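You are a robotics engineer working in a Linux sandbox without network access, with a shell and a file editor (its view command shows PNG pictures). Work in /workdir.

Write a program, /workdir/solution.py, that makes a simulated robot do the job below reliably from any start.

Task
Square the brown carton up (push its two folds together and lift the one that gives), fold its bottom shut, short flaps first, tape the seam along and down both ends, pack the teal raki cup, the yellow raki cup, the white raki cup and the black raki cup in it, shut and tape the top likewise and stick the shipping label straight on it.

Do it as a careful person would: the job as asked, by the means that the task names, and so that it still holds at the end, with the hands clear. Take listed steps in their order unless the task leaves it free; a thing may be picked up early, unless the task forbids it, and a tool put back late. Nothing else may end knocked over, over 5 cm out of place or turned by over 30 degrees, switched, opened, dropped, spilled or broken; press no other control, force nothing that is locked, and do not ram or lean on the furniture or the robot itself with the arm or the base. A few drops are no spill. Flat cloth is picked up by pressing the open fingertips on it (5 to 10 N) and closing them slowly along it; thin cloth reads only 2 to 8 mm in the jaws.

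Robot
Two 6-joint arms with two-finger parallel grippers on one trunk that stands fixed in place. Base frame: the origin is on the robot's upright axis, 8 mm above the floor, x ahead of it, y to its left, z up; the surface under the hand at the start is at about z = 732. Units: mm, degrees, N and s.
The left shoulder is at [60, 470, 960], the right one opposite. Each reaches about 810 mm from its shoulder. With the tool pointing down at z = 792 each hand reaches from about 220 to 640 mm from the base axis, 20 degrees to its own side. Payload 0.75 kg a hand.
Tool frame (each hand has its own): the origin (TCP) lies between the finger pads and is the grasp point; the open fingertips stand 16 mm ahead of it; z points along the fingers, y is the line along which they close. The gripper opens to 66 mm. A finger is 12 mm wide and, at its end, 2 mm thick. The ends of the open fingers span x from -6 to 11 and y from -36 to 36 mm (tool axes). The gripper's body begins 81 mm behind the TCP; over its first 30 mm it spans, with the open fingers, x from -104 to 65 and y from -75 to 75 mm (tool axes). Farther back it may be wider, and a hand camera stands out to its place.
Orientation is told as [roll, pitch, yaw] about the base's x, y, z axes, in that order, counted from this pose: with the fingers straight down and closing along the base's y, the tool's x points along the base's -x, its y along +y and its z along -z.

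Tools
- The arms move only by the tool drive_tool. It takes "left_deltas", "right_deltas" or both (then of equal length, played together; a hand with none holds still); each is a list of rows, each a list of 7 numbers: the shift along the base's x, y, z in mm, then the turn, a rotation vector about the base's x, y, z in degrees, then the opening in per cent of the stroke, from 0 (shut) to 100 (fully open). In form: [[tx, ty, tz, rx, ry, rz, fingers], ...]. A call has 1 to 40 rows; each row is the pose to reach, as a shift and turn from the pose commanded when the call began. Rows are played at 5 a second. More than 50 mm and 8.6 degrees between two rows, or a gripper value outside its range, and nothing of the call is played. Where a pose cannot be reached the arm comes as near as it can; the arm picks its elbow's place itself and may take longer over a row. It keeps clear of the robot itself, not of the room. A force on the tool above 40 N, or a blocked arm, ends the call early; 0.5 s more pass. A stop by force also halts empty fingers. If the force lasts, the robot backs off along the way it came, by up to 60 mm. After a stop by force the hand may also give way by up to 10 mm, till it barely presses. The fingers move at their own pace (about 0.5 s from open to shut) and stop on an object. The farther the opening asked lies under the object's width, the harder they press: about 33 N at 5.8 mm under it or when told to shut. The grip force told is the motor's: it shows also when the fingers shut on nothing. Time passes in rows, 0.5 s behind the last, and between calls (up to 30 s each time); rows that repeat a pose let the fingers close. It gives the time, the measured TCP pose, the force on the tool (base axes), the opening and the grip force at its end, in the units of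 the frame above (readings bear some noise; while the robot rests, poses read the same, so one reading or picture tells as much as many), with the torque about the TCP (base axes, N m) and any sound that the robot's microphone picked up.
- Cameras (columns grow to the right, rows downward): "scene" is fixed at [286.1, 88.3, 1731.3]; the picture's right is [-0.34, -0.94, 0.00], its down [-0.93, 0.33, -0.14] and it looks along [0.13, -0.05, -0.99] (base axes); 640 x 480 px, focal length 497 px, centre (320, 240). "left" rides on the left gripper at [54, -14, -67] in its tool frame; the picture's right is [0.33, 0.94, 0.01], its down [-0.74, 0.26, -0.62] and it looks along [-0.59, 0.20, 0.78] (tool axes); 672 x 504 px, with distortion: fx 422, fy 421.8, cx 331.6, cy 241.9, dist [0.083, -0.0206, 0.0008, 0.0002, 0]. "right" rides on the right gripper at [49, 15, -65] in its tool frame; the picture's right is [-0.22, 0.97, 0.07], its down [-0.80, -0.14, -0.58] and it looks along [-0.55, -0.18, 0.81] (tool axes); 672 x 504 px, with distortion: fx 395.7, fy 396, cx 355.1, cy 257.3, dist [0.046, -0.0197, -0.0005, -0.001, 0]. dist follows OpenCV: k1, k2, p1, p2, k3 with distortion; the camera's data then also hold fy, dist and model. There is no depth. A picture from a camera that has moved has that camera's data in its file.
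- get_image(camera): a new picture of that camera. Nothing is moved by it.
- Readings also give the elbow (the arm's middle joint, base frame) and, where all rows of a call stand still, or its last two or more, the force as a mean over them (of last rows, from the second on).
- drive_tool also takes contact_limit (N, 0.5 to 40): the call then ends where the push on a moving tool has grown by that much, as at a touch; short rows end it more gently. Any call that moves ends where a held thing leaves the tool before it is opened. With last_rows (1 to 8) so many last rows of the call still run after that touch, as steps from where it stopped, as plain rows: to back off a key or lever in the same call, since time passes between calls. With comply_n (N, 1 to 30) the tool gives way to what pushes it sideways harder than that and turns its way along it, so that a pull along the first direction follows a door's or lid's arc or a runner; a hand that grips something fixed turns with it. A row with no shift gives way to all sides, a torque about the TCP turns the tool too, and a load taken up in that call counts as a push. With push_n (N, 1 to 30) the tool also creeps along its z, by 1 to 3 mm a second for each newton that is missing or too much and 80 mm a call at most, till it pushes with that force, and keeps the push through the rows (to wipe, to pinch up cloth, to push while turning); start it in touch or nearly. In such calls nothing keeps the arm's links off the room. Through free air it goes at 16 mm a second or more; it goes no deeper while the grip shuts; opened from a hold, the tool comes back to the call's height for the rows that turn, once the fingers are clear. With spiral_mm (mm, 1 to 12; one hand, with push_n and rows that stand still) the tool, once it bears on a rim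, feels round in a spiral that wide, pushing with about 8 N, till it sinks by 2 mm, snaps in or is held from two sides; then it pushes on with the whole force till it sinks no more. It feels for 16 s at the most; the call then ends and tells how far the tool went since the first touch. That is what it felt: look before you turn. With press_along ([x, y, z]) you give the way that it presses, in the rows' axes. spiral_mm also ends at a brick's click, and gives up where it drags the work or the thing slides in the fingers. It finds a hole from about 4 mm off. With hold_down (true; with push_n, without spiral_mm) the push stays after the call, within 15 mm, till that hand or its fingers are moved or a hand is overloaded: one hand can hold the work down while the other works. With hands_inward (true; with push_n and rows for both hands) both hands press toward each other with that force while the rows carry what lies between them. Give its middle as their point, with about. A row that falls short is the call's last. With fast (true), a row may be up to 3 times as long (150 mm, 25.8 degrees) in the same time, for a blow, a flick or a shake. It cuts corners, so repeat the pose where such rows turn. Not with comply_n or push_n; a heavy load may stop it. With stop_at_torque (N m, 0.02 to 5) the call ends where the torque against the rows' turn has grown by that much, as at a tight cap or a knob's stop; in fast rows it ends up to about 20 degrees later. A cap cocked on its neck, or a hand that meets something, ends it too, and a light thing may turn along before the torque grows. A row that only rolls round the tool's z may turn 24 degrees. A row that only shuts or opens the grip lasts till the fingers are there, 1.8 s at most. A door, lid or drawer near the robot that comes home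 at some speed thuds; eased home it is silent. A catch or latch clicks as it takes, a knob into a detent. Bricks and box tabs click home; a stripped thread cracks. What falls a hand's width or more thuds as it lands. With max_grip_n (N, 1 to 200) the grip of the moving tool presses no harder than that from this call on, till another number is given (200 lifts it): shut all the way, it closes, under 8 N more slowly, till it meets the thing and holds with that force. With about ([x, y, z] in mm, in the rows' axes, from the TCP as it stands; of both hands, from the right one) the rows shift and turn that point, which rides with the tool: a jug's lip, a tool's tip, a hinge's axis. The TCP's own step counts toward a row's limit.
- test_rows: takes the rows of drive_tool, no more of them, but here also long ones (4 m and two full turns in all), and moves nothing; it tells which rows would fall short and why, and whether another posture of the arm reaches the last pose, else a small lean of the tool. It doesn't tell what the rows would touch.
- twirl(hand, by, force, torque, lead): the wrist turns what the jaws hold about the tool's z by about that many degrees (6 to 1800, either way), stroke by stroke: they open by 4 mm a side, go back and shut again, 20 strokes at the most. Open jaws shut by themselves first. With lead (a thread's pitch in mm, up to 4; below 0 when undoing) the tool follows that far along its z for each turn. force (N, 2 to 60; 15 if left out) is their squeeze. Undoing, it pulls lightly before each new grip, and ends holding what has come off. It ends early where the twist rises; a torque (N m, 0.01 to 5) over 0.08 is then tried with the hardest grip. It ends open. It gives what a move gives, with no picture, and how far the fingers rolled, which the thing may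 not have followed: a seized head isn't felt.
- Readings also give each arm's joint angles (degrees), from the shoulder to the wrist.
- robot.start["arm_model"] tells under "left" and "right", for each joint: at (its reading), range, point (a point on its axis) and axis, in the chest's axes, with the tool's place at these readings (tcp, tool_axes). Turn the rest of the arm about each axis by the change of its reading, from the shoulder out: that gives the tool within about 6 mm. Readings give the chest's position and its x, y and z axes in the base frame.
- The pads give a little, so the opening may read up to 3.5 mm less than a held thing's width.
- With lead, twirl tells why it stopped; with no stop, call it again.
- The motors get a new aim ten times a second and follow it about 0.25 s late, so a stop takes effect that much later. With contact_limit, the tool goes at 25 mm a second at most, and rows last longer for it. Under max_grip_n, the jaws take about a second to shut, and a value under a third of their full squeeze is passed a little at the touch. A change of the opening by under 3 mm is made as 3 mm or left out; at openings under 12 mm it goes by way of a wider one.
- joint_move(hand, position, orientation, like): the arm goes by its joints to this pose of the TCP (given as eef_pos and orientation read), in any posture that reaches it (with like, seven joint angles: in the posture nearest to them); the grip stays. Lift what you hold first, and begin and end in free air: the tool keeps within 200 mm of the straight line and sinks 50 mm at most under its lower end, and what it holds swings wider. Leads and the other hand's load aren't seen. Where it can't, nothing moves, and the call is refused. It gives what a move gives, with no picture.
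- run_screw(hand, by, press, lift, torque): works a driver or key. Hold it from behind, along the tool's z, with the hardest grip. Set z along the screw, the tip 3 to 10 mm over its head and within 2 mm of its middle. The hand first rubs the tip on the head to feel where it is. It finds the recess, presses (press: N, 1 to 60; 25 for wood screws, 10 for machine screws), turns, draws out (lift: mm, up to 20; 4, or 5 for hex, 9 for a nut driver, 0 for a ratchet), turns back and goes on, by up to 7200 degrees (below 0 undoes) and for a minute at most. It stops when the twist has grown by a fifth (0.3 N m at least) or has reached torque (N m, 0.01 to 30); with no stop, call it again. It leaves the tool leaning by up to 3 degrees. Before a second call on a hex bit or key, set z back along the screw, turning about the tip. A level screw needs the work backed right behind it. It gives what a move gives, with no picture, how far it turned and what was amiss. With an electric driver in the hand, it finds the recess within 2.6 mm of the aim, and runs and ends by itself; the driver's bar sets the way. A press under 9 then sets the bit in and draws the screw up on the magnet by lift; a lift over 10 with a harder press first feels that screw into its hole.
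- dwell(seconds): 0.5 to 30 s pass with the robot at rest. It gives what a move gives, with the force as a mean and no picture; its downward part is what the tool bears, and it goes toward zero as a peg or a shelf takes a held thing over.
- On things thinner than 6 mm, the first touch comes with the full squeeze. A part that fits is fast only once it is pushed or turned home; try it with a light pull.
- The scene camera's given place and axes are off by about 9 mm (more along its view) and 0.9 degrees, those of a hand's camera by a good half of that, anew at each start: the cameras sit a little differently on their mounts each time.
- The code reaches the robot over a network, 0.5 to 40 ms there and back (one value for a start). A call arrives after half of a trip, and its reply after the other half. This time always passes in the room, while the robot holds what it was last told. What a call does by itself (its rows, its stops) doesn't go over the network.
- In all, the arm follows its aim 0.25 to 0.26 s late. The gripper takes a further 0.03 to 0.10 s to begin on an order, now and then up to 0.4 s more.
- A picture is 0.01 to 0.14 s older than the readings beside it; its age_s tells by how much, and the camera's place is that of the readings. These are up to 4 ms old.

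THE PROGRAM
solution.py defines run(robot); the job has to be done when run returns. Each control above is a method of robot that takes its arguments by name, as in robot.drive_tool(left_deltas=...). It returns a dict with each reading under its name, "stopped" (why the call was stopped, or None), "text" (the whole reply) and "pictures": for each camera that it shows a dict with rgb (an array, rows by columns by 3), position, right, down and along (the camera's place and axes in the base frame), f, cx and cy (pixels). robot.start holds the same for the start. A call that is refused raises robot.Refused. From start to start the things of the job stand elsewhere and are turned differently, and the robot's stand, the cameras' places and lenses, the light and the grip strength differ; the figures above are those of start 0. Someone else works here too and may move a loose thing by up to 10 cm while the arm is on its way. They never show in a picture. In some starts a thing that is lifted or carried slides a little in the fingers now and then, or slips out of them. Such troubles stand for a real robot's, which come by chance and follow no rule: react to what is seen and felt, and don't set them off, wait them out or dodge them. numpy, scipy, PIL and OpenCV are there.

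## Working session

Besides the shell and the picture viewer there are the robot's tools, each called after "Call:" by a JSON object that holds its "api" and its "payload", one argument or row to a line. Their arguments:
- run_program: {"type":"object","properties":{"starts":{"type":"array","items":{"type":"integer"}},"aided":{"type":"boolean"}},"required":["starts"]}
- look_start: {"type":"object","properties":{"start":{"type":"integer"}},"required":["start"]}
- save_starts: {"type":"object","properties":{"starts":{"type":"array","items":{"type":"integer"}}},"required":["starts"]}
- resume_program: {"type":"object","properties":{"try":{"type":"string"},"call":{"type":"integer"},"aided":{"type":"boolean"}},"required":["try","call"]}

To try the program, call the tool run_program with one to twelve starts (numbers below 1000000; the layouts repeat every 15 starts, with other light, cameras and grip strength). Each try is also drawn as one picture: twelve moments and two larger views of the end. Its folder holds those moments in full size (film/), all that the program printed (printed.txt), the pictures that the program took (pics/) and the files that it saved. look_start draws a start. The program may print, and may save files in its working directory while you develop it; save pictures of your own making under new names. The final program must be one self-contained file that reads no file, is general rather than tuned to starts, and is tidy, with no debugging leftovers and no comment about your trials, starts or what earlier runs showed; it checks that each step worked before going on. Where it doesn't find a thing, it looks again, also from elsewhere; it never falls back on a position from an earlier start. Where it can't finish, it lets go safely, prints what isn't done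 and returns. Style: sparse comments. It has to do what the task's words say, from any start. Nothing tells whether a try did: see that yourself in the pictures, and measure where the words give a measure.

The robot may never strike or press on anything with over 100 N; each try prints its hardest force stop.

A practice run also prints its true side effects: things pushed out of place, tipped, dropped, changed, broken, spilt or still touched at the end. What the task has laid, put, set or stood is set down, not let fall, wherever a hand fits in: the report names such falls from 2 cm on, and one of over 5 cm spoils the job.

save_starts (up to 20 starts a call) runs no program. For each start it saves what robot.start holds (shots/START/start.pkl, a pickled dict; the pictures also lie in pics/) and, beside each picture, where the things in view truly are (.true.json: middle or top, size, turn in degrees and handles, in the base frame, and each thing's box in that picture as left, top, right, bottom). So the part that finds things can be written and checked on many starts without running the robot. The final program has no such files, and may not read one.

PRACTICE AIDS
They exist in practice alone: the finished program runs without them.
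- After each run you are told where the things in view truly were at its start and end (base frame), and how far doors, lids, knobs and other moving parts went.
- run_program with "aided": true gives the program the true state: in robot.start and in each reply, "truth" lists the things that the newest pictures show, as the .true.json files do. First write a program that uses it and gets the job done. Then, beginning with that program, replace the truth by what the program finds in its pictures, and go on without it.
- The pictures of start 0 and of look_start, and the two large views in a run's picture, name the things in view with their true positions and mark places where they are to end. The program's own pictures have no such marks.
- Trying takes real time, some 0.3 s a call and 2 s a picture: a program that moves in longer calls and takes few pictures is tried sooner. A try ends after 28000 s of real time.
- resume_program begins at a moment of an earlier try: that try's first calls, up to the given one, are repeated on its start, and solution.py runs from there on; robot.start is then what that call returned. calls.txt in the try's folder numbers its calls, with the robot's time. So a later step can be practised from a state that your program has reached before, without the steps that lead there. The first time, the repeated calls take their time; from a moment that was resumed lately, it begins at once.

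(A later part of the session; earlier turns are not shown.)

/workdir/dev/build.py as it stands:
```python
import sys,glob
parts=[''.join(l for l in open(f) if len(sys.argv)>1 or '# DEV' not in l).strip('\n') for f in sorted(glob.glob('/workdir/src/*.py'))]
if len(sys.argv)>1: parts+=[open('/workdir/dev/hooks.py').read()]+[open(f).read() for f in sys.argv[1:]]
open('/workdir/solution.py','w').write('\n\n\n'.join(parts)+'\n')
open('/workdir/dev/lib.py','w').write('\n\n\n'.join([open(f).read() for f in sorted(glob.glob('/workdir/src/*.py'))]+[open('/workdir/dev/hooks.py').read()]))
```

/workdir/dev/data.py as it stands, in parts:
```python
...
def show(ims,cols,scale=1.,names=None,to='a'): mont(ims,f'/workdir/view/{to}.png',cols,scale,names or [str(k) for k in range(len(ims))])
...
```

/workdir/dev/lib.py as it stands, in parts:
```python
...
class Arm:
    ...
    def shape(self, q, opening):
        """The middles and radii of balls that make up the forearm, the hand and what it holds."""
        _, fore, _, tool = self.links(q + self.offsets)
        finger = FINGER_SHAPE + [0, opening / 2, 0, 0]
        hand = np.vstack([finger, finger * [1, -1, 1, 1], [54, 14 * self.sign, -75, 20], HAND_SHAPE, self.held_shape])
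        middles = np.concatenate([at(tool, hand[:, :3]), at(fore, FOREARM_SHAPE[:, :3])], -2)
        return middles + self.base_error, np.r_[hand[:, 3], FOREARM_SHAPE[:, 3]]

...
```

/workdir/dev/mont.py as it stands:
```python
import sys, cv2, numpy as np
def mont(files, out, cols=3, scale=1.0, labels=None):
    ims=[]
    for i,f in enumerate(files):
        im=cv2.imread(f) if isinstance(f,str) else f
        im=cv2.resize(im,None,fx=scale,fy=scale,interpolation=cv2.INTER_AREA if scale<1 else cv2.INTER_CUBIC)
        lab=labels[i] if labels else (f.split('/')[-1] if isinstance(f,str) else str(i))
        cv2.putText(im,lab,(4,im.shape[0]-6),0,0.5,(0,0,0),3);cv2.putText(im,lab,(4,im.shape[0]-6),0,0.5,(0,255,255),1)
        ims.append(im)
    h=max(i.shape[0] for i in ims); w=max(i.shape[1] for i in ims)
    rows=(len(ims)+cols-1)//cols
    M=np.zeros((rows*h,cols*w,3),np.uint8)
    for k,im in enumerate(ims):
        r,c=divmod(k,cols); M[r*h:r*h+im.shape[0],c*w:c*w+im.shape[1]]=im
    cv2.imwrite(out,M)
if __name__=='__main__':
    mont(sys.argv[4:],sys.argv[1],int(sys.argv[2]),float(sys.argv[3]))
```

View /workdir/runs/117_start118/film.png

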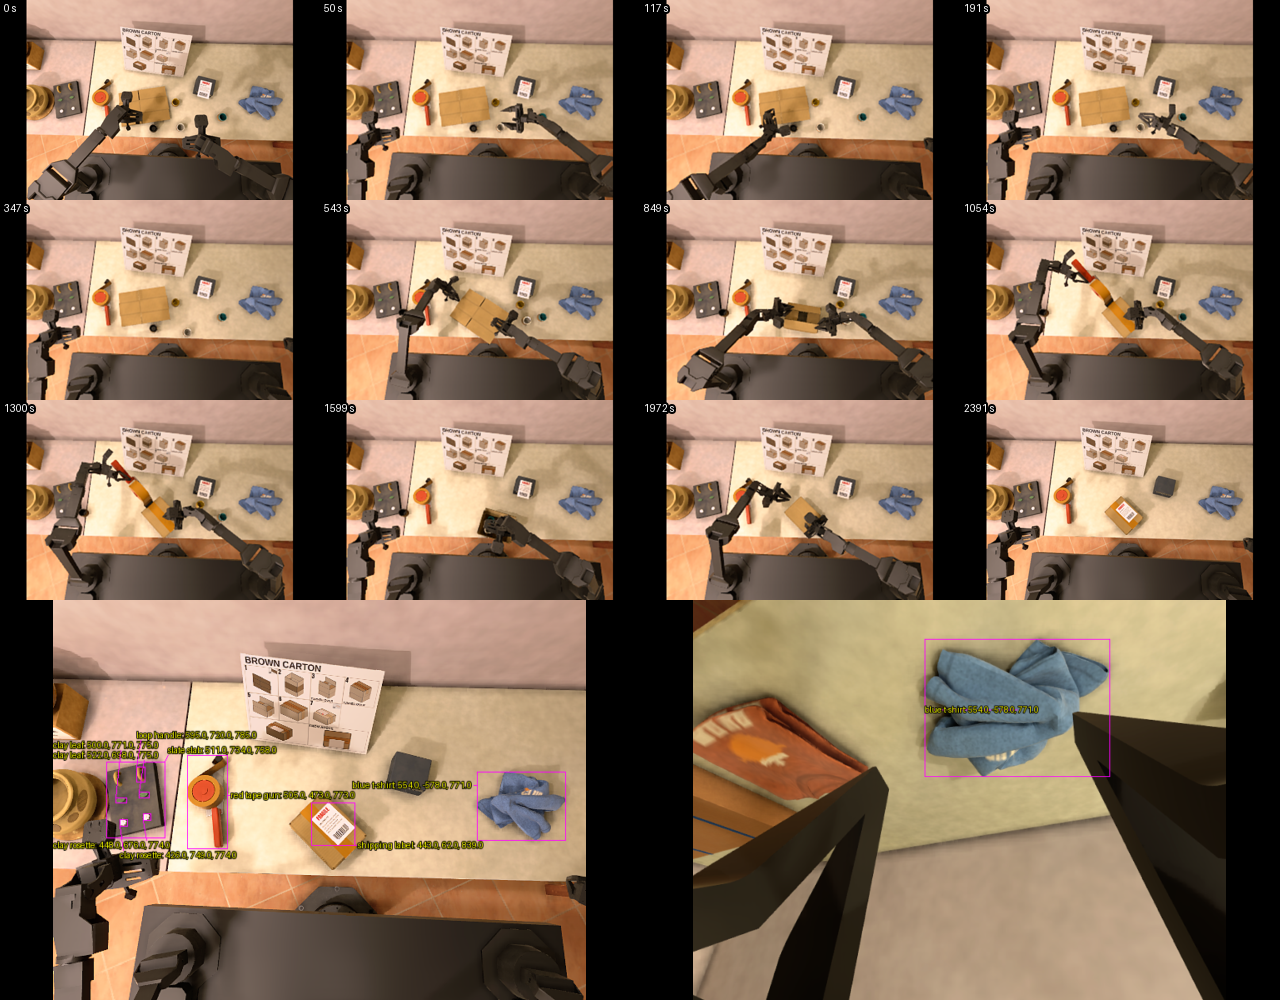

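```bash
cd /workdir; awk '$2>900 && $2<1420 && $4=="get_image"{printf "%s:%d ",$1,$2}' runs/117_start118/calls.txt; echo; awk '$2>1000 && $2<1180{printf "%s:%.1f%s ",$1,$2,substr($4,1,2)}' runs/117_start118/calls.txt; echo; awk '$2>1250 && $2<1370{printf "%s:%.1f%s ",$1,$2,substr($4,1,2)}' runs/117_start118/calls.txt; ls runs/117_start118/film; cat runs/117_start118/pics/010_left.json
```

```text
392:905 396:910 399:915 403:920 409:943 418:973 421:977 423:978 428:988 431:992 472:1120 476:1127 480:1133 484:1139 489:1155 493:1160 497:1168 501:1173 505:1190 513:1221 517:1225 519:1226 523:1235 527:1240 569:1362 573:1368 577:1375 580:1380 584:1393 586:1394 593:1418 
433:1001.3dr 434:1002.4dr 435:1003.8dr 436:1005.3dr 437:1007.0dr 438:1010.8dr 439:1012.3dr 440:1013.6dr 441:1022.2dr 442:1025.3dr 443:1026.7dr 444:1035.4dr 445:1043.9dr 446:1051.2dr 447:1053.0dr 448:1054.3dr 449:1059.0dr 450:1060.0dr 451:1062.4dr 452:1064.3dr 453:1066.2dr 454:1068.2dr 455:1070.1dr 456:1072.0dr 457:1074.0dr 458:1075.9dr 459:1084.4dr 460:1086.2dr 461:1089.5dr 462:1098.1dr 463:1102.4dr 464:1107.5dr 465:1108.7dr 466:1111.0dr 467:1113.5dr 468:1114.5jo 469:1118.2dr 470:1119.3dw 471:1120.3dw 472:1120.3ge 473:1125.1dr 474:1126.1dw 475:1127.1dw 476:1127.1ge 477:1131.8dr 478:1132.9dw 479:1133.9dw 480:1133.9ge 481:1137.9dr 482:1138.9dw 483:1139.9dw 484:1139.9ge 485:1146.0dr 486:1151.6dr 487:1154.8dr 488:1155.8dw 489:1155.8ge 490:1158.3dr 491:1159.3dw 492:1160.4dw 493:1160.4ge 494:1165.9dr 495:1166.9dw 496:1168.0dw 497:1168.0ge 498:1171.2dr 499:1172.2dw 500:1173.2dw 501:1173.2ge 
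530:1250.3dr 531:1251.7dr 532:1253.2dr 533:1254.9dr 534:1258.8dr 535:1260.4dr 536:1261.5dr 537:1269.5dr 538:1272.6dr 539:1273.9dr 540:1282.5dr 541:1291.0dr 542:1298.3dr 543:1300.1dr 544:1301.4dr 545:1306.1dr 546:1307.1dr 547:1307.8dr 548:1308.7dr 549:1309.4dr 550:1310.2dr 551:1312.5dr 552:1314.4dr 553:1316.4dr 554:1318.3dr 555:1325.8dr 556:1329.2dr 557:1337.8dr 558:1341.7dr 559:1346.8dr 560:1347.8dr 561:1348.7dr 562:1349.4dr 563:1350.3dr 564:1351.5dr 565:1354.4dr 566:1359.9dr 567:1361.0dw 568:1362.0dw 569:1362.0ge 570:1366.8dr 571:1367.8dw 572:1368.8dw 573:1368.8ge 00_0s.png
01_50s.png
02_117s.png
03_191s.png
04_347s.png
05_543s.png
06_849s.png
07_1054s.png
08_1300s.png
09_1599s.png
10_1972s.png
11_2391s.png
{"position": [390.7, 529.3, 1051.8], "right": [-0.8345, -0.5075, -0.2144], "down": [-0.542, 0.8262, 0.1536], "along": [0.0992, 0.2444, -0.9646], "f": 369.1, "cx": 333.2, "cy": 247.6, "fy": 369.2, "dist": [0.0523, -0.0103, 0.0005, -0.0008, 0], "model": "radial", "age_s": 0.03}
```

```bash
cd /workdir && ./p <<'E'
f=[glob.glob(f'/workdir/runs/117_start118/pics/{c}_*.png')[0] for c in (472,476,480,484,573,580)]
show([cv2.imread(x) for x in f],3,.7,[os.path.basename(x) for x in f])
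E
```

```text
Traceback (most recent call last):
  File "/tmp/p.py", line 2, in <module>
    f=[glob.glob(f'/workdir/runs/117_start118/pics/{c}_*.png')[0] for c in (472,476,480,484,573,580)]
       ~~~~~~~~~~~~~~~~~~~~~~~~~~~~~~~~~~~~~~~~~~~~~~~~~~~~~~~^^^
IndexError: list index out of range
```

View /workdir/view/a.png

```text
The path /workdir/view/a.png does not exist. Please provide a valid path.
```

```bash
cd /workdir && ls runs/117_start118/pics/*.png | xargs -n1 basename | tr '\n' ' ' | sed 's/.png//g; s/_left/l/g; s/_right/r/g'; cat exp/all.py; sed -n 1,72p dev/hooks.py | cut -c1-260
```

```text
000l 000r 000_scene 010l 015l 019l 024l 031r 034r 038r 041r 046r 053l 057l 062l 067l 072l 077l 082l 087l 091l 097r 1022l 1026l 102r 1030r 1033r 1038r 1046l 1048l 1060l 1064l 1069r 106r 1072r 1091l 1095l 1099r 1102r 1106l 110r 1110l 115r 119r 123r 129r 134r 142r 153l 156l 161r 164r 168r 173r 179r 189l 192l 197r 201r 207r 211r 214r 218r 230r 244l 263l 267l 270r 275r 279l 281r 322l 326l 330r 334r 340l 352l 356l 360r 364r 370l 372r 384l 388l 391r 394r 398l 400r 441l 445l 448r 452r 458l 468r 471r 473l 478r 481r 525l 529l 533r 537r 542l 546l 550r 555r 559l 567r 571r 573l 578r 582r 625l 630l 634r 637r 641l 643r 650l 653l 657r 660r 666l 676l 679l 682r 686r 691r 697r 704r 709r 716r 723r 728r 735r 742r 747r 750r 754r 759l 765l 768r 771r 775l 779r 783r 790l 796r 800r 804r 808l 812l 816l 820r 824r 828l 832l 836l 840r 843r 855l 859l 863r 866r 870l 872r 882l 886l 890r 893r 899l 901r 940l 944l 948r 952r 958l 967r 971r 973l 978r 982r def run(robot):
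    spy=Spy(robot); whole(spy,Job(spy))
# dev helpers, appended to the built program in experiments
import os, sys, json, pickle, time
np.set_printoptions(precision=1,suppress=True,linewidth=220)
MOTION=[]; STATE={}
_take=Motion.take
def _t(m,r): MOTION[:]=[m]; return _take(m,r)
Motion.take=_t
class Spy:
    def __init__(s,robot):
        s.r=robot; s.start=robot.start; s.Refused=robot.Refused; s.n=0; s.truth={}; s.last=robot.start; s.note(robot.start); s.f=open('out.txt','w',buffering=1); s.k=0; s.name=None; s.stops=''
    def note(s,r):
        s.fresh={t['name'].replace('brown carton ',''):t for t in r.get('truth',[]) or []}; s.truth.update(s.fresh)
    def dump(s):
        if MOTION: os.makedirs('st',exist_ok=True); pickle.dump(({k:([vars(g) for g in v] if k=='guesses' else v) for k,v in MOTION[-1].__dict__.items() if k not in('robot','left','right','arms','carton','views')},[a.__dict__ for a in MOTION[-1].arms],getattr(
    def log(s,*a): print(f'#{s.n}',*a,file=s.f)
    def __getattr__(s,name):
        fn=getattr(s.r,name)
        def call(**kw):
            s.dump(); s.n+=1; r=fn(**kw); s.note(r)
            if 'clock' in r: s.last=r
            ex=[l for l in r['text'].split('\n') if not l.startswith(('left_','right_','chest','clock','taken','stops so far')) and 'joints allow' not in l]
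            if ex and name!='test_rows': s.log('>>',' | '.join(ex)[:230])
            if name=='get_image':
                c=r['pictures'][kw['camera']]; os.makedirs('my',exist_ok=True); nm=f"my/{s.n:03d}_{s.name or ''}{kw['camera'][0]}"; s.name=None
                cv2.imwrite(nm+'.png',c['rgb'][:,:,::-1])
                d={k:(v.tolist() if isinstance(v,np.ndarray) else v) for k,v in c.items() if k!='rgb'}; d['camera']=kw['camera']
                d['state']={k:v for k,v in s.last.items() if k not in('pictures','text','truth','arm_model')}; d['truth']=s.fresh
                json.dump(d,open(nm+'.json','w'))
            return r
        return call
    def pic(s,cam,name=''):
        s.name=name+'_'; return s.get_image(camera=cam)
    def angles(s):
        g=lambda n:('%4.0f'%s.fresh[n]['now'] if n in s.fresh else '   ?')
        return 'wall'+g('right wall')+g('left wall')+g('back wall')+' bot LRFB'+''.join(g(k+' bottom flap') for k in('left','right','front','back'))+' top'+''.join(g(k+' top flap') for k in('left','right','front','back'))
    def box(s): return truth_box(s.fresh)
def truth_box(F):
    th=F['right wall']['now'] if 'right wall' in F else F['left wall']['now'] if 'left wall' in F else 180-F['back wall']['now'] if 'back wall' in F else 90
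    c,n=np.cos(np.radians(th)),np.sin(np.radians(th)); d=np.array([c,0,n]); o=np.array([n,0,-c])*1.75
    A=np.array([-95,0,3.5]);B=np.array([95,0,3.5]); P=[];Q=[]
    M={('right wall','pivot'):B,('back wall','pivot'):B+140*d,('left wall','pivot'):A+140*d,('right wall','centre'):B+70*d+o,('left wall','centre'):A+70*d-o,('back wall','centre'):140*d+[0,0,5.25],('brown carton','centre'):[0,0,1.75]}
    for e,sg in(('top',1),('bottom',-1)):
        v=np.array([0,sg,0.])
        M[f'front {e} flap','pivot']=45.7*v+[0,0,1.75]; M[f'back {e} flap','pivot']=45.7*v+140*d+[0,0,5.25]
        M[f'left {e} flap','pivot']=41.7*v+A+70*d-o; M[f'right {e} flap','pivot']=41.7*v+B+70*d+o
    for (k,f),p in M.items():
        if k in F: P.append(p);Q.append(F[k][f])
    if len(P)<3: return None,th
    P=np.array(P,float);Q=np.array(Q,float); R=Rotation.align_vectors(Q-Q.mean(0),P-P.mean(0))[0].as_matrix()
    T=np.eye(4);T[:3,:3]=R;T[:3,3]=Q.mean(0)-R@P.mean(0); return T,th
def fmt(T): return 'None' if T is None else f"{T[:3,3].round().astype(int)}{Rotation.from_matrix(T[:3,:3]).as_euler('xyz',degrees=True).round().astype(int)}"
def report(spy,m,tag,*arms):
    s=' '.join(f"{a.name[0].upper()} e{difference(a.target,a.pose)[:3].round().astype(int)} F{a.force.round().astype(int)} w{a.width:.0f}" for a in arms)
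    spy.log(tag,spy.angles(),fmt(spy.box()[0]),s)
def rect(v,T,ra,rb,s=3,step=20,gam=1.):
    A,B=np.meshgrid(np.arange(ra[0],ra[1],1/s),np.arange(rb[1],rb[0],-1/s))
    im=v.sample(at(T,np.stack([A,B,0*A],-1)),v.rgb)[:,:,::-1]; im=(255*(im/255.)**gam).astype(np.uint8).copy(); ov=im.copy()
    for x in range(int(np.ceil(ra[0]/step))*step,ra[1],step):
        k=int((x-ra[0])*s); cv2.line(ov,(k,0),(k,9999),(0,255,0)); [cv2.putText(i,str(x),(k+2,12),0,.4,(255,0,0)) for i in(ov,im)]
    for y in range(int(np.ceil(rb[0]/step))*step,rb[1],step):
        k=int((rb[1]-y)*s); cv2.line(ov,(0,k),(9999,k),(0,255,0)); [cv2.putText(i,str(y),(2,k-2),0,.4,(255,0,0)) for i in(ov,im)]
    return cv2.addWeighted(im,.7,ov,.3,0)

NAMES=['front','right','back','left']
def true_carton(F,top=False):
    T,th=truth_box(F)
    if T is None: return None
    P=T@shift(70*cos(th),0,3.5+70*sin(th))@turn(0,90)
    g=lambda s,e:F.get(f'{NAMES[s]} {e} flap',{}).get('now',0)
    if top: return Carton(P@turn(0,180),180-th,[g(s,'top') for s in(2,1,0,3)],True)
    return Carton(P,th,[g(s,'bottom') for s in range(4)])
_st=pickle.load(open('/workdir/shots/7/start.pkl','rb'))
```

```bash
cd /workdir && ./p <<'E'
f=[glob.glob(f'/workdir/runs/117_start118/pics/{c}_*.png')[0] for c in (525,529,533,537,630,637)]
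show([cv2.imread(x) for x in f],3,.7,[os.path.basename(x) for x in f])
E
```

```text
(no output)
```

View /workdir/view/a.png

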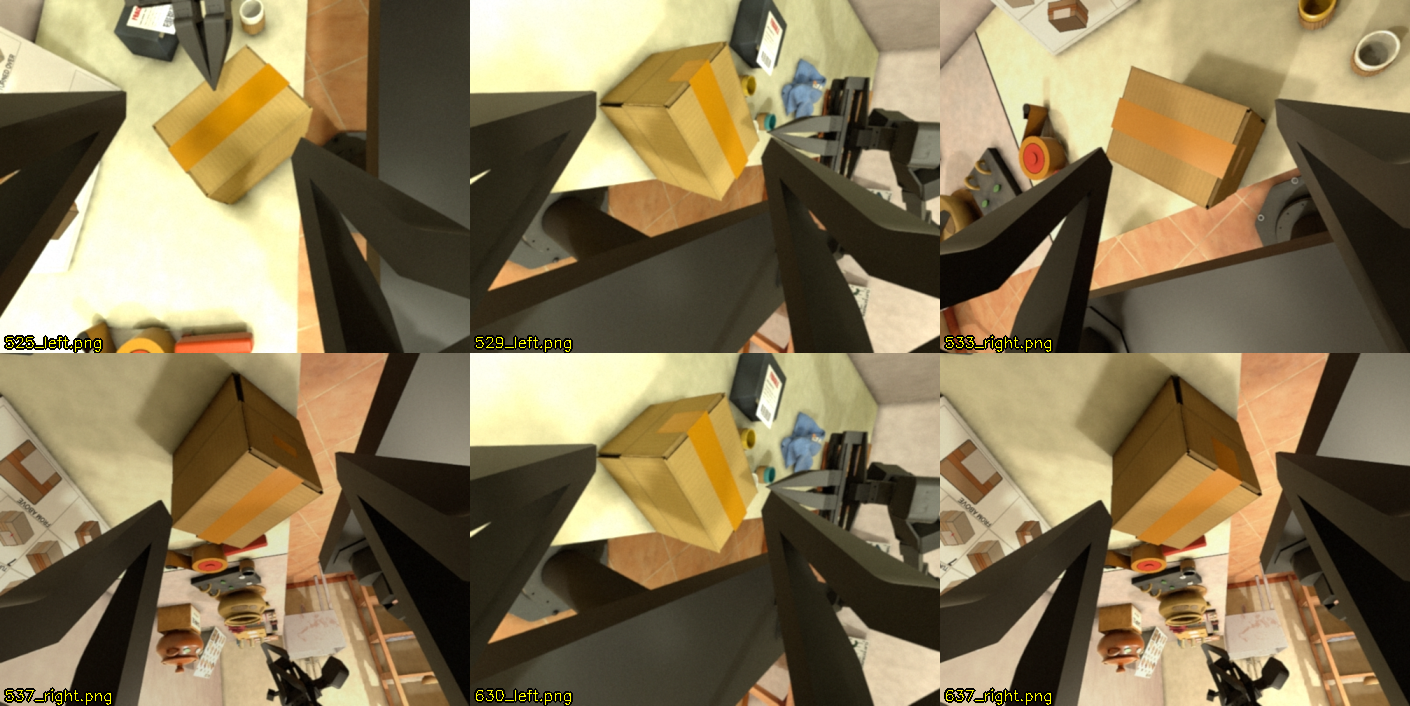

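```bash
cd /workdir && cat >> dev/data.py <<'E'
def crop_brown(im,size=190):
    f=cv2.GaussianBlur(im,(0,0),2).astype(float); w=(f[...,2]>1.5*f[...,0]).astype(float); h,k=im.shape[:2]
    yy,xx=np.mgrid[:h,:k]; c=np.array([170,k/2])
    for _ in range(3): g=w*np.exp(-((yy-c[0])**2+(xx-c[1])**2)/2/60**2)*np.exp(-((yy-170)**2+(xx-k/2)**2)/2/60**2); c=np.array([(g*yy).sum(),(g*xx).sum()])/g.sum()
    return cv2.getRectSubPix(im,(size,size),(c[1],c[0]))
def plain_tapes(pat):
    "side views after each taping of tidy runs, and the last look at the label"
    ims=[];names=[]
    for run in sorted(glob.glob('/workdir/runs/'+pat)):
        F=sorted((int(os.path.basename(f).split('_')[0]),f) for f in glob.glob(run+'/pics/*t.png')); s=''.join(f[-7] for _,f in F).replace('e','l').replace('g','r')
        for i in range(5,len(F)-3):
            if s[i-5:i+4]=='rrlrrllrr' and F[i][0]-F[i-1][0]>20:
                for k in(1,3): ims.append(np.uint8(255*(crop_brown(cv2.imread(F[i+k][1]),290)/255)**.75)); names.append(f"{run.split('start')[1]} {F[i+k][0]}")
    return ims,names
E
./p <<'E'
ims,names=plain_tapes('117_*'); print(len(ims)); show(ims[:20],5,1.,names[:20]); show(ims[20:],5,1.,names[20:],'b')
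E
```

```text
38
```

View /workdir/view/a.png

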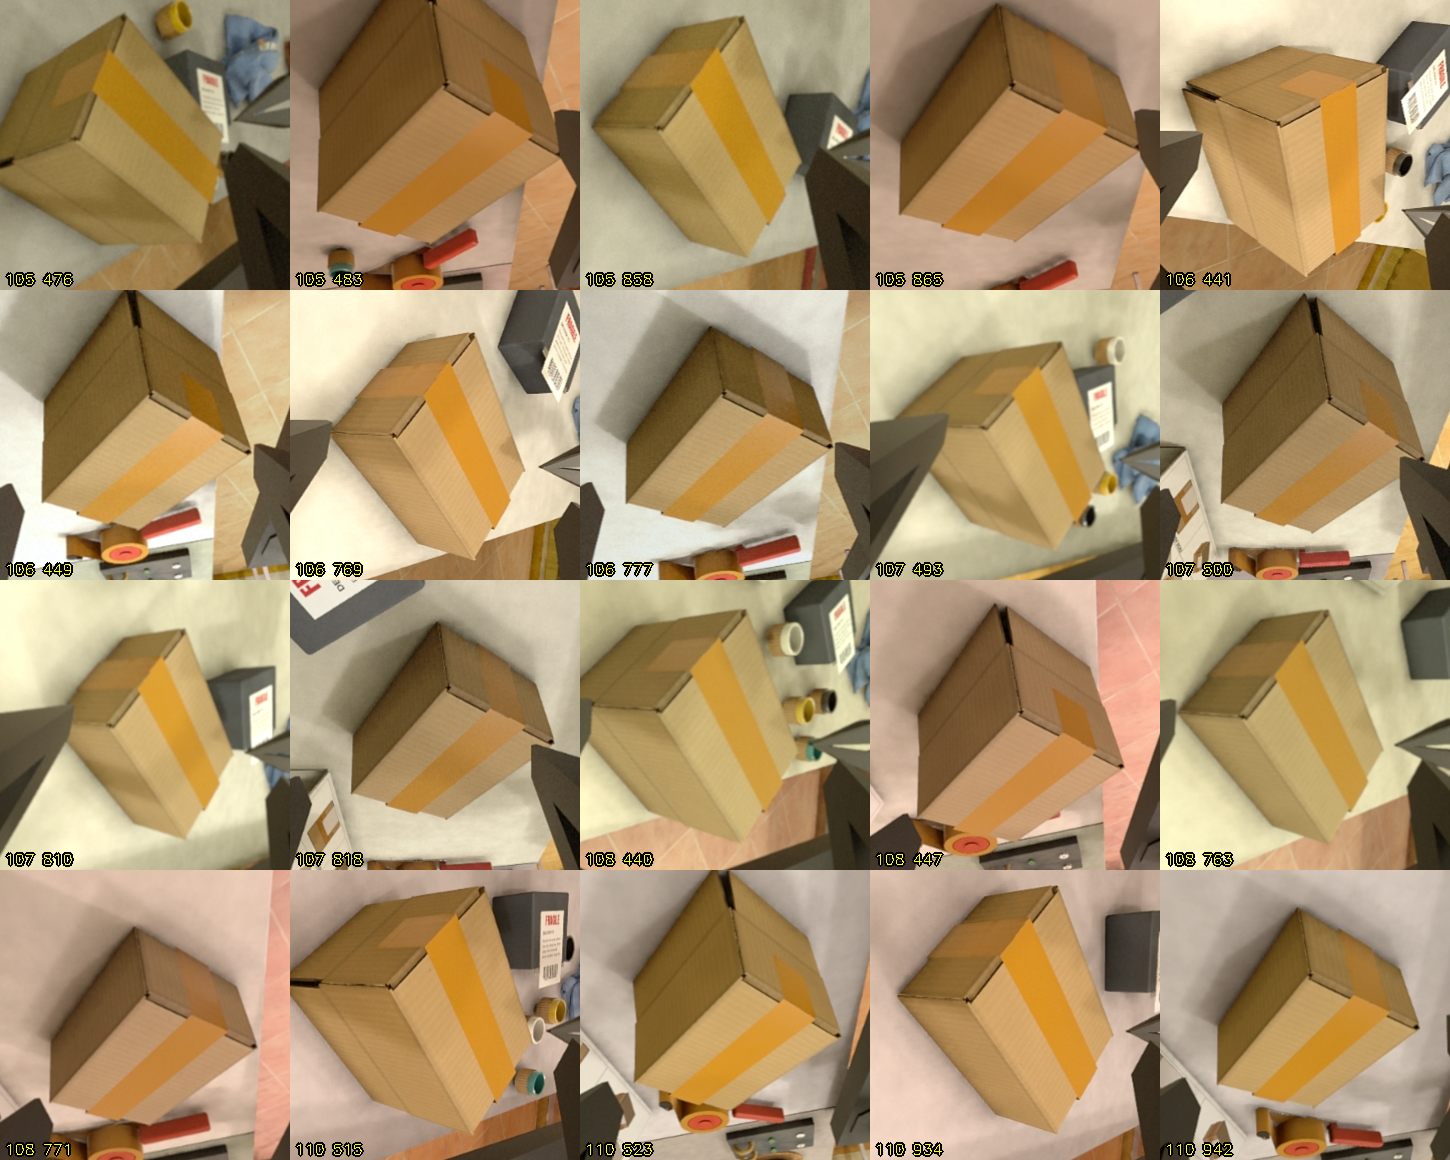

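View /workdir/view/b.png

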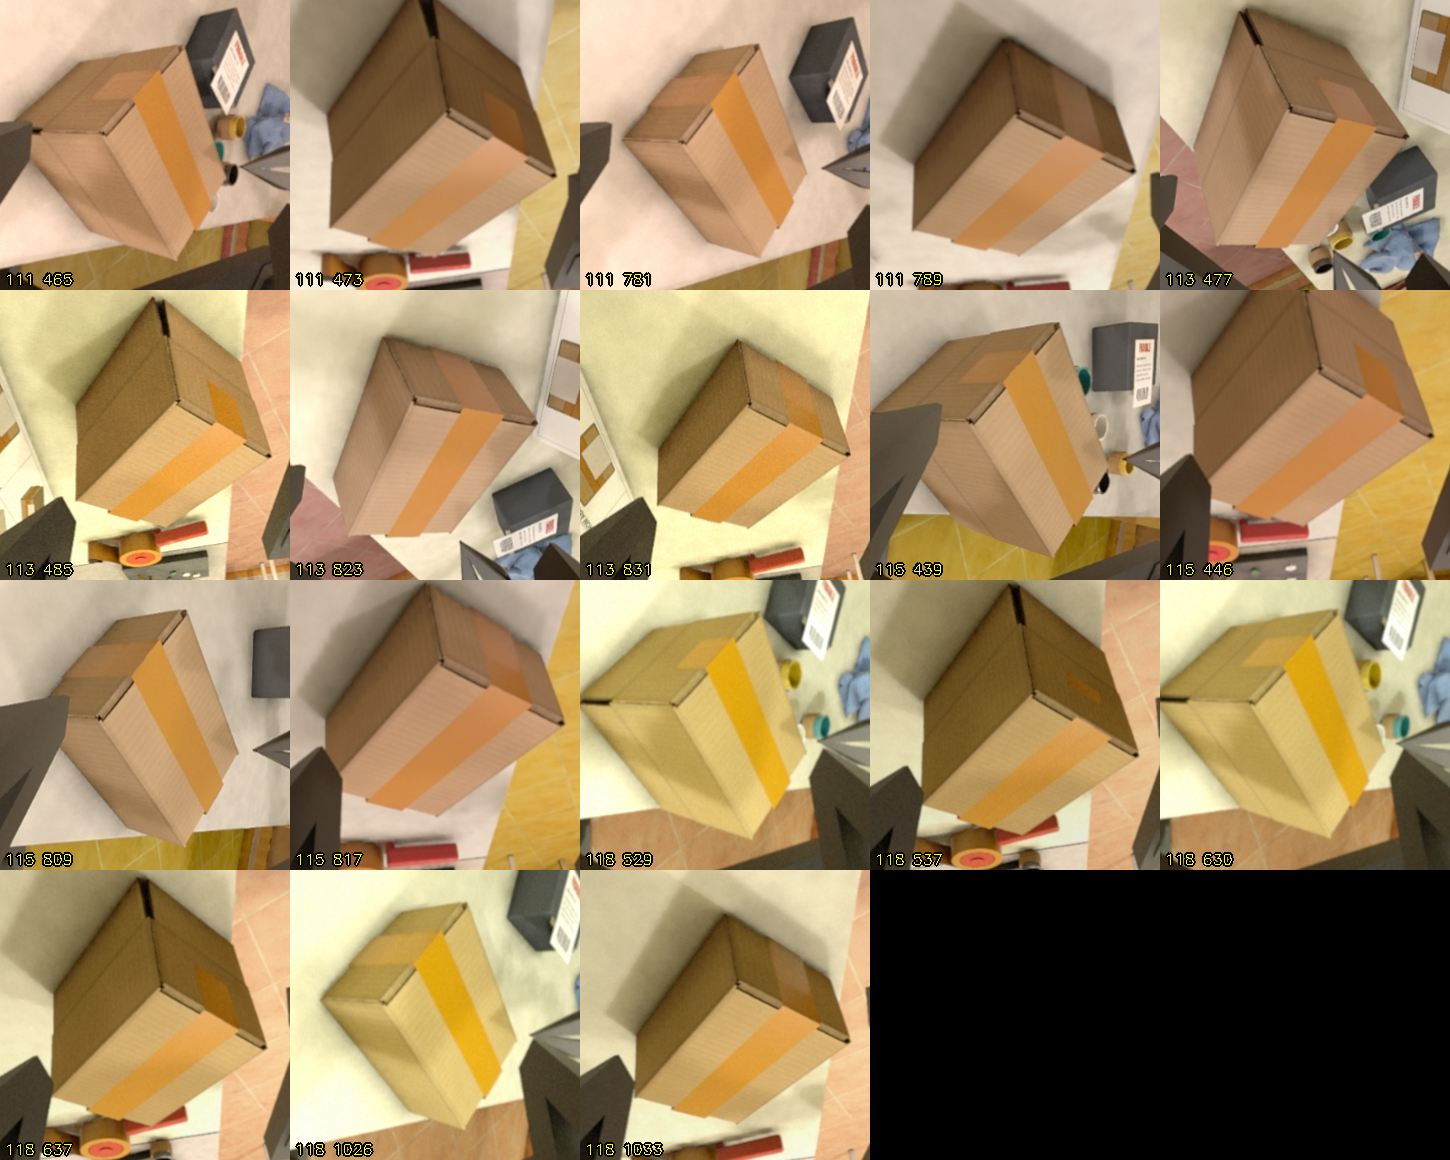

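```bash
cd /workdir && python dev/build.py exp/all.py
```

```text
(no output)
```

Call:
{"api": "run_program", "payload": {
  "starts": [118,110,112,114,116,117,119,120,121,122,123,124],
  "aided": true
}}

```text
start 118: the program ran to its end; ended at 1328 s after 659 calls; force stops 0; side effects: none; picture: runs/118_start118/film.png
truly, at the start (base frame, mm): brown carton middle [476.0, 282.0, 746.0], turned -79.0 degrees; teal raki cup middle [432.0, -302.0, 770.0], turned 134.0 degrees; brown carton inside top [437.0, 274.0, 818.0], turned -79.0 degrees; yellow raki cup middle [517.0, 2.0, 770.0], turned -104.0 degrees; white raki cup middle [355.0, -33.0, 770.0], turned -45.0 degrees; black raki cup middle [342.0, 139.0, 770.0], turned 177.0 degrees; shipping label middle [603.0, -181.0, 820.0], turned -103.0 degrees; brown carton left bottom flap middle [395.0, 291.0, 752.0], turned to 0.0 degrees (shut 90.0, open 0.0); brown carton front bottom flap middle [396.0, 266.0, 746.0], turned to -0.0 degrees (shut 90.0, open 0.0); brown carton left wall middle [471.0, 306.0, 752.0], turned to 2.0 degrees (shut 90.0, open 0.0); brown carton back bottom flap middle [423.0, 129.0, 755.0], turned to 0.0 degrees (shut 90.0, open 0.0); brown carton right bottom flap middle [432.0, 105.0, 749.0], turned to -0.0 degrees (shut 90.0, open 0.0); brown carton back wall middle [503.0, 145.0, 755.0], turned to 178.0 degrees (shut 90.0, open 0.0); brown carton left top flap middle [547.0, 322.0, 752.0], turned to 0.0 degrees (shut 90.0, open 0.0); brown carton front top flap middle [555.0, 298.0, 746.0], turned to -0.0 degrees (shut 90.0, open 0.0); brown carton back top flap middle [583.0, 160.0, 755.0], turned to 0.0 degrees (shut 90.0, open 0.0)
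truly, at the end (base frame, mm): brown carton middle [354.0, 164.0, 861.0], turned -129.0 degrees; teal raki cup middle [432.0, -302.0, 770.0], turned 134.0 degrees; brown carton inside top [409.0, 118.0, 900.0], turned -129.0 degrees; yellow raki cup middle [556.0, -118.0, 768.0], turned -68.0 degrees; white raki cup middle [417.0, -182.0, 767.0], turned 10.0 degrees; black raki cup middle [422.0, 601.0, 770.0], turned -141.0 degrees; shipping label middle [603.0, -181.0, 820.0], turned -103.0 degrees; clay rosette middle [448.0, 676.0, 774.0], turned -74.0 degrees; clay rosette middle [426.0, 749.0, 774.0], turned -74.0 degrees; blue t-shirt middle [554.0, -578.0, 771.0], its own corners (two of the hem, then the upper outer ends) [[500.0, -602.0, 750.0], [524.0, -555.0, 746.0], [564.0, -612.0, 745.0], [550.0, -432.0, 751.0]], the middle of its top edge [593.0, -539.0, 746.0], 20% lying open; brown carton front bottom flap middle [374.0, 147.0, 930.0], turned to 48.2 degrees (shut 90.0, open 0.0); clay leaf middle [522.0, 698.0, 775.0], turned -74.0 degrees; brown carton left bottom flap middle [448.0, 165.0, 905.0], turned to 86.5 degrees (shut 90.0, open 0.0); brown carton left wall middle [471.0, 193.0, 861.0], turned to 89.9 degrees (shut 90.0, open 0.0); slate slab middle [511.0, 734.0, 758.0], turned -74.0 degrees; clay leaf middle [500.0, 771.0, 775.0], turned -74.0 degrees
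truly, parts that move: brown carton left bottom flap turns from 90 (shut) to 0 (open) degrees: 0 at the start, 0 to 105.1 on the way, 86.5 at the end; brown carton front bottom flap turns from 90 (shut) to 0 (open) degrees: -0 at the start, -0 to 90.3 on the way, 48.2 at the end; brown carton left wall turns from 90 (shut) to 0 (open) degrees: 2 at the start, 2 to 135 on the way, 89.9 at the end; brown carton back bottom flap turns from 90 (shut) to 0 (open) degrees: 0 at the start, -8.5 to 90.3 on the way, 48.2 at the end; brown carton right bottom flap turns from 90 (shut) to 0 (open) degrees: -0 at the start, -0.1 to 106.6 on the way, 86.5 at the end; brown carton back wall turns from 90 (shut) to 0 (open) degrees: 178 at the start, 45 to 178 on the way, 90.1 at the end; brown carton left top flap turns from 90 (shut) to 0 (open) degrees: 0 at the start, 0 to 0.4 on the way, 0.4 at the end; brown carton front top flap turns from 90 (shut) to 0 (open) degrees: -0 at the start, -1.4 to 1.7 on the way, -0.1 at the end

start 110: the program ran to its end; ended at 2502 s after 1071 calls; force stops 1, the hardest at 44 N; side effects: none; picture: runs/118_start110/film.png
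truly, at the start (base frame, mm): brown carton middle [326.0, 15.0, 740.0], turned 21.0 degrees; teal raki cup middle [298.0, -161.0, 764.0], turned 113.0 degrees; brown carton inside top [340.0, -22.0, 812.0], turned 21.0 degrees; yellow raki cup middle [400.0, -148.0, 764.0], turned -28.0 degrees; white raki cup middle [349.0, -213.0, 764.0], turned 1.0 degrees; black raki cup middle [569.0, -76.0, 764.0], turned 83.0 degrees; shipping label middle [517.0, -218.0, 814.0], turned -75.0 degrees; brown carton left wall middle [302.0, 6.0, 746.0], turned to 2.0 degrees (shut 90.0, open 0.0); brown carton left top flap middle [274.0, 78.0, 746.0], turned to 0.0 degrees (shut 90.0, open 0.0); brown carton front top flap middle [296.0, 91.0, 740.0], turned to -0.0 degrees (shut 90.0, open 0.0); brown carton back wall middle [456.0, 65.0, 749.0], turned to 178.0 degrees (shut 90.0, open 0.0); brown carton left bottom flap middle [330.0, -67.0, 746.0], turned to 0.0 degrees (shut 90.0, open 0.0); brown carton front bottom flap middle [355.0, -61.0, 740.0], turned to -0.0 degrees (shut 90.0, open 0.0); brown carton back top flap middle [427.0, 141.0, 749.0], turned to 0.0 degrees (shut 90.0, open 0.0); brown carton back bottom flap middle [485.0, -11.0, 749.0], turned to 0.0 degrees (shut 90.0, open 0.0); label feeder middle [542.0, -211.0, 776.0], turned -75.0 degrees
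truly, at the end (base frame, mm): brown carton middle [477.0, 26.0, 786.0], turned -133.0 degrees; shipping label middle [445.0, 61.0, 833.0], turned -42.0 degrees; red tape gun middle [391.0, 370.0, 767.0], turned -32.0 degrees; blue t-shirt middle [499.0, -577.0, 765.0], its own corners (two of the hem, then the upper outer ends) [[446.0, -605.0, 744.0], [467.0, -556.0, 740.0], [511.0, -610.0, 739.0], [485.0, -432.0, 745.0]], the middle of its top edge [535.0, -536.0, 740.0], 20% lying open
truly, parts that move: brown carton left wall turns from 90 (shut) to 0 (open) degrees: 2 at the start, 2 to 135 on the way, 89.5 at the end; brown carton left top flap turns from 90 (shut) to 0 (open) degrees: 0 at the start, 0 to 104.2 on the way, 90 at the end; brown carton front top flap turns from 90 (shut) to 0 (open) degrees: -0 at the start, -6.5 to 90.4 on the way, 90.3 at the end; brown carton back wall turns from 90 (shut) to 0 (open) degrees: 178 at the start, 45 to 178 on the way, 90.5 at the end; brown carton left bottom flap turns from 90 (shut) to 0 (open) degrees: 0 at the start, 0 to 105.1 on the way, 89.7 at the end; brown carton front bottom flap turns from 90 (shut) to 0 (open) degrees: -0 at the start, -0 to 90.3 on the way, 90 at the end; brown carton back top flap turns from 90 (shut) to 0 (open) degrees: 0 at the start, -8 to 90.3 on the way, 90.2 at the end; brown carton back bottom flap turns from 90 (shut) to 0 (open) degrees: 0 at the start, -7.7 to 90.4 on the way, 90 at the end

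start 112: the program ran to its end; ended at 1866 s after 804 calls; force stops 0; side effects: none; picture: runs/118_start112/film.png
truly, at the start (base frame, mm): brown carton middle [472.0, 71.0, 751.0], turned -90.0 degrees; teal raki cup middle [374.0, -305.0, 774.0], turned -58.0 degrees; brown carton inside top [432.0, 71.0, 823.0], turned -90.0 degrees; yellow raki cup middle [446.0, -394.0, 774.0], turned 70.0 degrees; white raki cup middle [393.0, -216.0, 774.0], turned 126.0 degrees; black raki cup middle [278.0, -176.0, 774.0], turned 14.0 degrees; shipping label middle [570.0, -307.0, 825.0], turned -116.0 degrees; brown carton front bottom flap middle [390.0, 70.0, 751.0], turned to 0.0 degrees (shut 90.0, open 0.0); brown carton left bottom flap middle [394.0, 96.0, 758.0], turned to 0.0 degrees (shut 90.0, open 0.0); brown carton back bottom flap middle [391.0, -69.0, 760.0], turned to 0.0 degrees (shut 90.0, open 0.0); brown carton left wall middle [472.0, 96.0, 758.0], turned to 2.0 degrees (shut 90.0, open 0.0); brown carton right bottom flap middle [395.0, -95.0, 754.0], turned to -0.0 degrees (shut 90.0, open 0.0); brown carton back wall middle [473.0, -69.0, 760.0], turned to 178.0 degrees (shut 90.0, open 0.0); brown carton right wall middle [473.0, -94.0, 754.0], turned to 2.0 degrees (shut 90.0, open 0.0); brown carton left top flap middle [549.0, 97.0, 758.0], turned to 0.0 degrees (shut 90.0, open 0.0); brown carton front top flap middle [553.0, 71.0, 751.0], turned to 0.0 degrees (shut 90.0, open 0.0)
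truly, at the end (base frame, mm): brown carton middle [480.0, 23.0, 797.0], turned -134.0 degrees; shipping label middle [448.0, 55.0, 845.0], turned -44.0 degrees; slate slab middle [434.0, 576.0, 762.0], turned -92.0 degrees; blue t-shirt middle [442.0, -719.0, 776.0], its own corners (two of the hem, then the upper outer ends) [[386.0, -739.0, 755.0], [414.0, -694.0, 751.0], [450.0, -753.0, 751.0], [447.0, -573.0, 757.0]], the middle of its top edge [483.0, -683.0, 751.0], 20% lying open; red tape gun middle [497.0, 273.0, 779.0], turned 2.0 degrees; label feeder middle [594.0, -319.0, 787.0], turned -116.0 degrees
truly, parts that move: brown carton front bottom flap turns from 90 (shut) to 0 (open) degrees: 0 at the start, 0 to 90.3 on the way, 90 at the end; brown carton left bottom flap turns from 90 (shut) to 0 (open) degrees: 0 at the start, 0 to 104.9 on the way, 89.7 at the end; brown carton back bottom flap turns from 90 (shut) to 0 (open) degrees: 0 at the start, -14.1 to 90.4 on the way, 90 at the end; brown carton left wall turns from 90 (shut) to 0 (open) degrees: 2 at the start, 2 to 135 on the way, 89.8 at the end; brown carton right bottom flap turns from 90 (shut) to 0 (open) degrees: -0 at the start, -0 to 105.5 on the way, 89.7 at the end; brown carton back wall turns from 90 (shut) to 0 (open) degrees: 178 at the start, 45 to 178 on the way, 90.2 at the end; brown carton right wall turns from 90 (shut) to 0 (open) degrees: 2 at the start, 2 to 92.3 on the way, 89.8 at the end; brown carton left top flap turns from 90 (shut) to 0 (open) degrees: 0 at the start, 0 to 104.9 on the way, 90 at the end

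start 114: the program ran to its end; ended at 2018 s after 899 calls; force stops 0; side effects: none; picture: runs/118_start114/film.png
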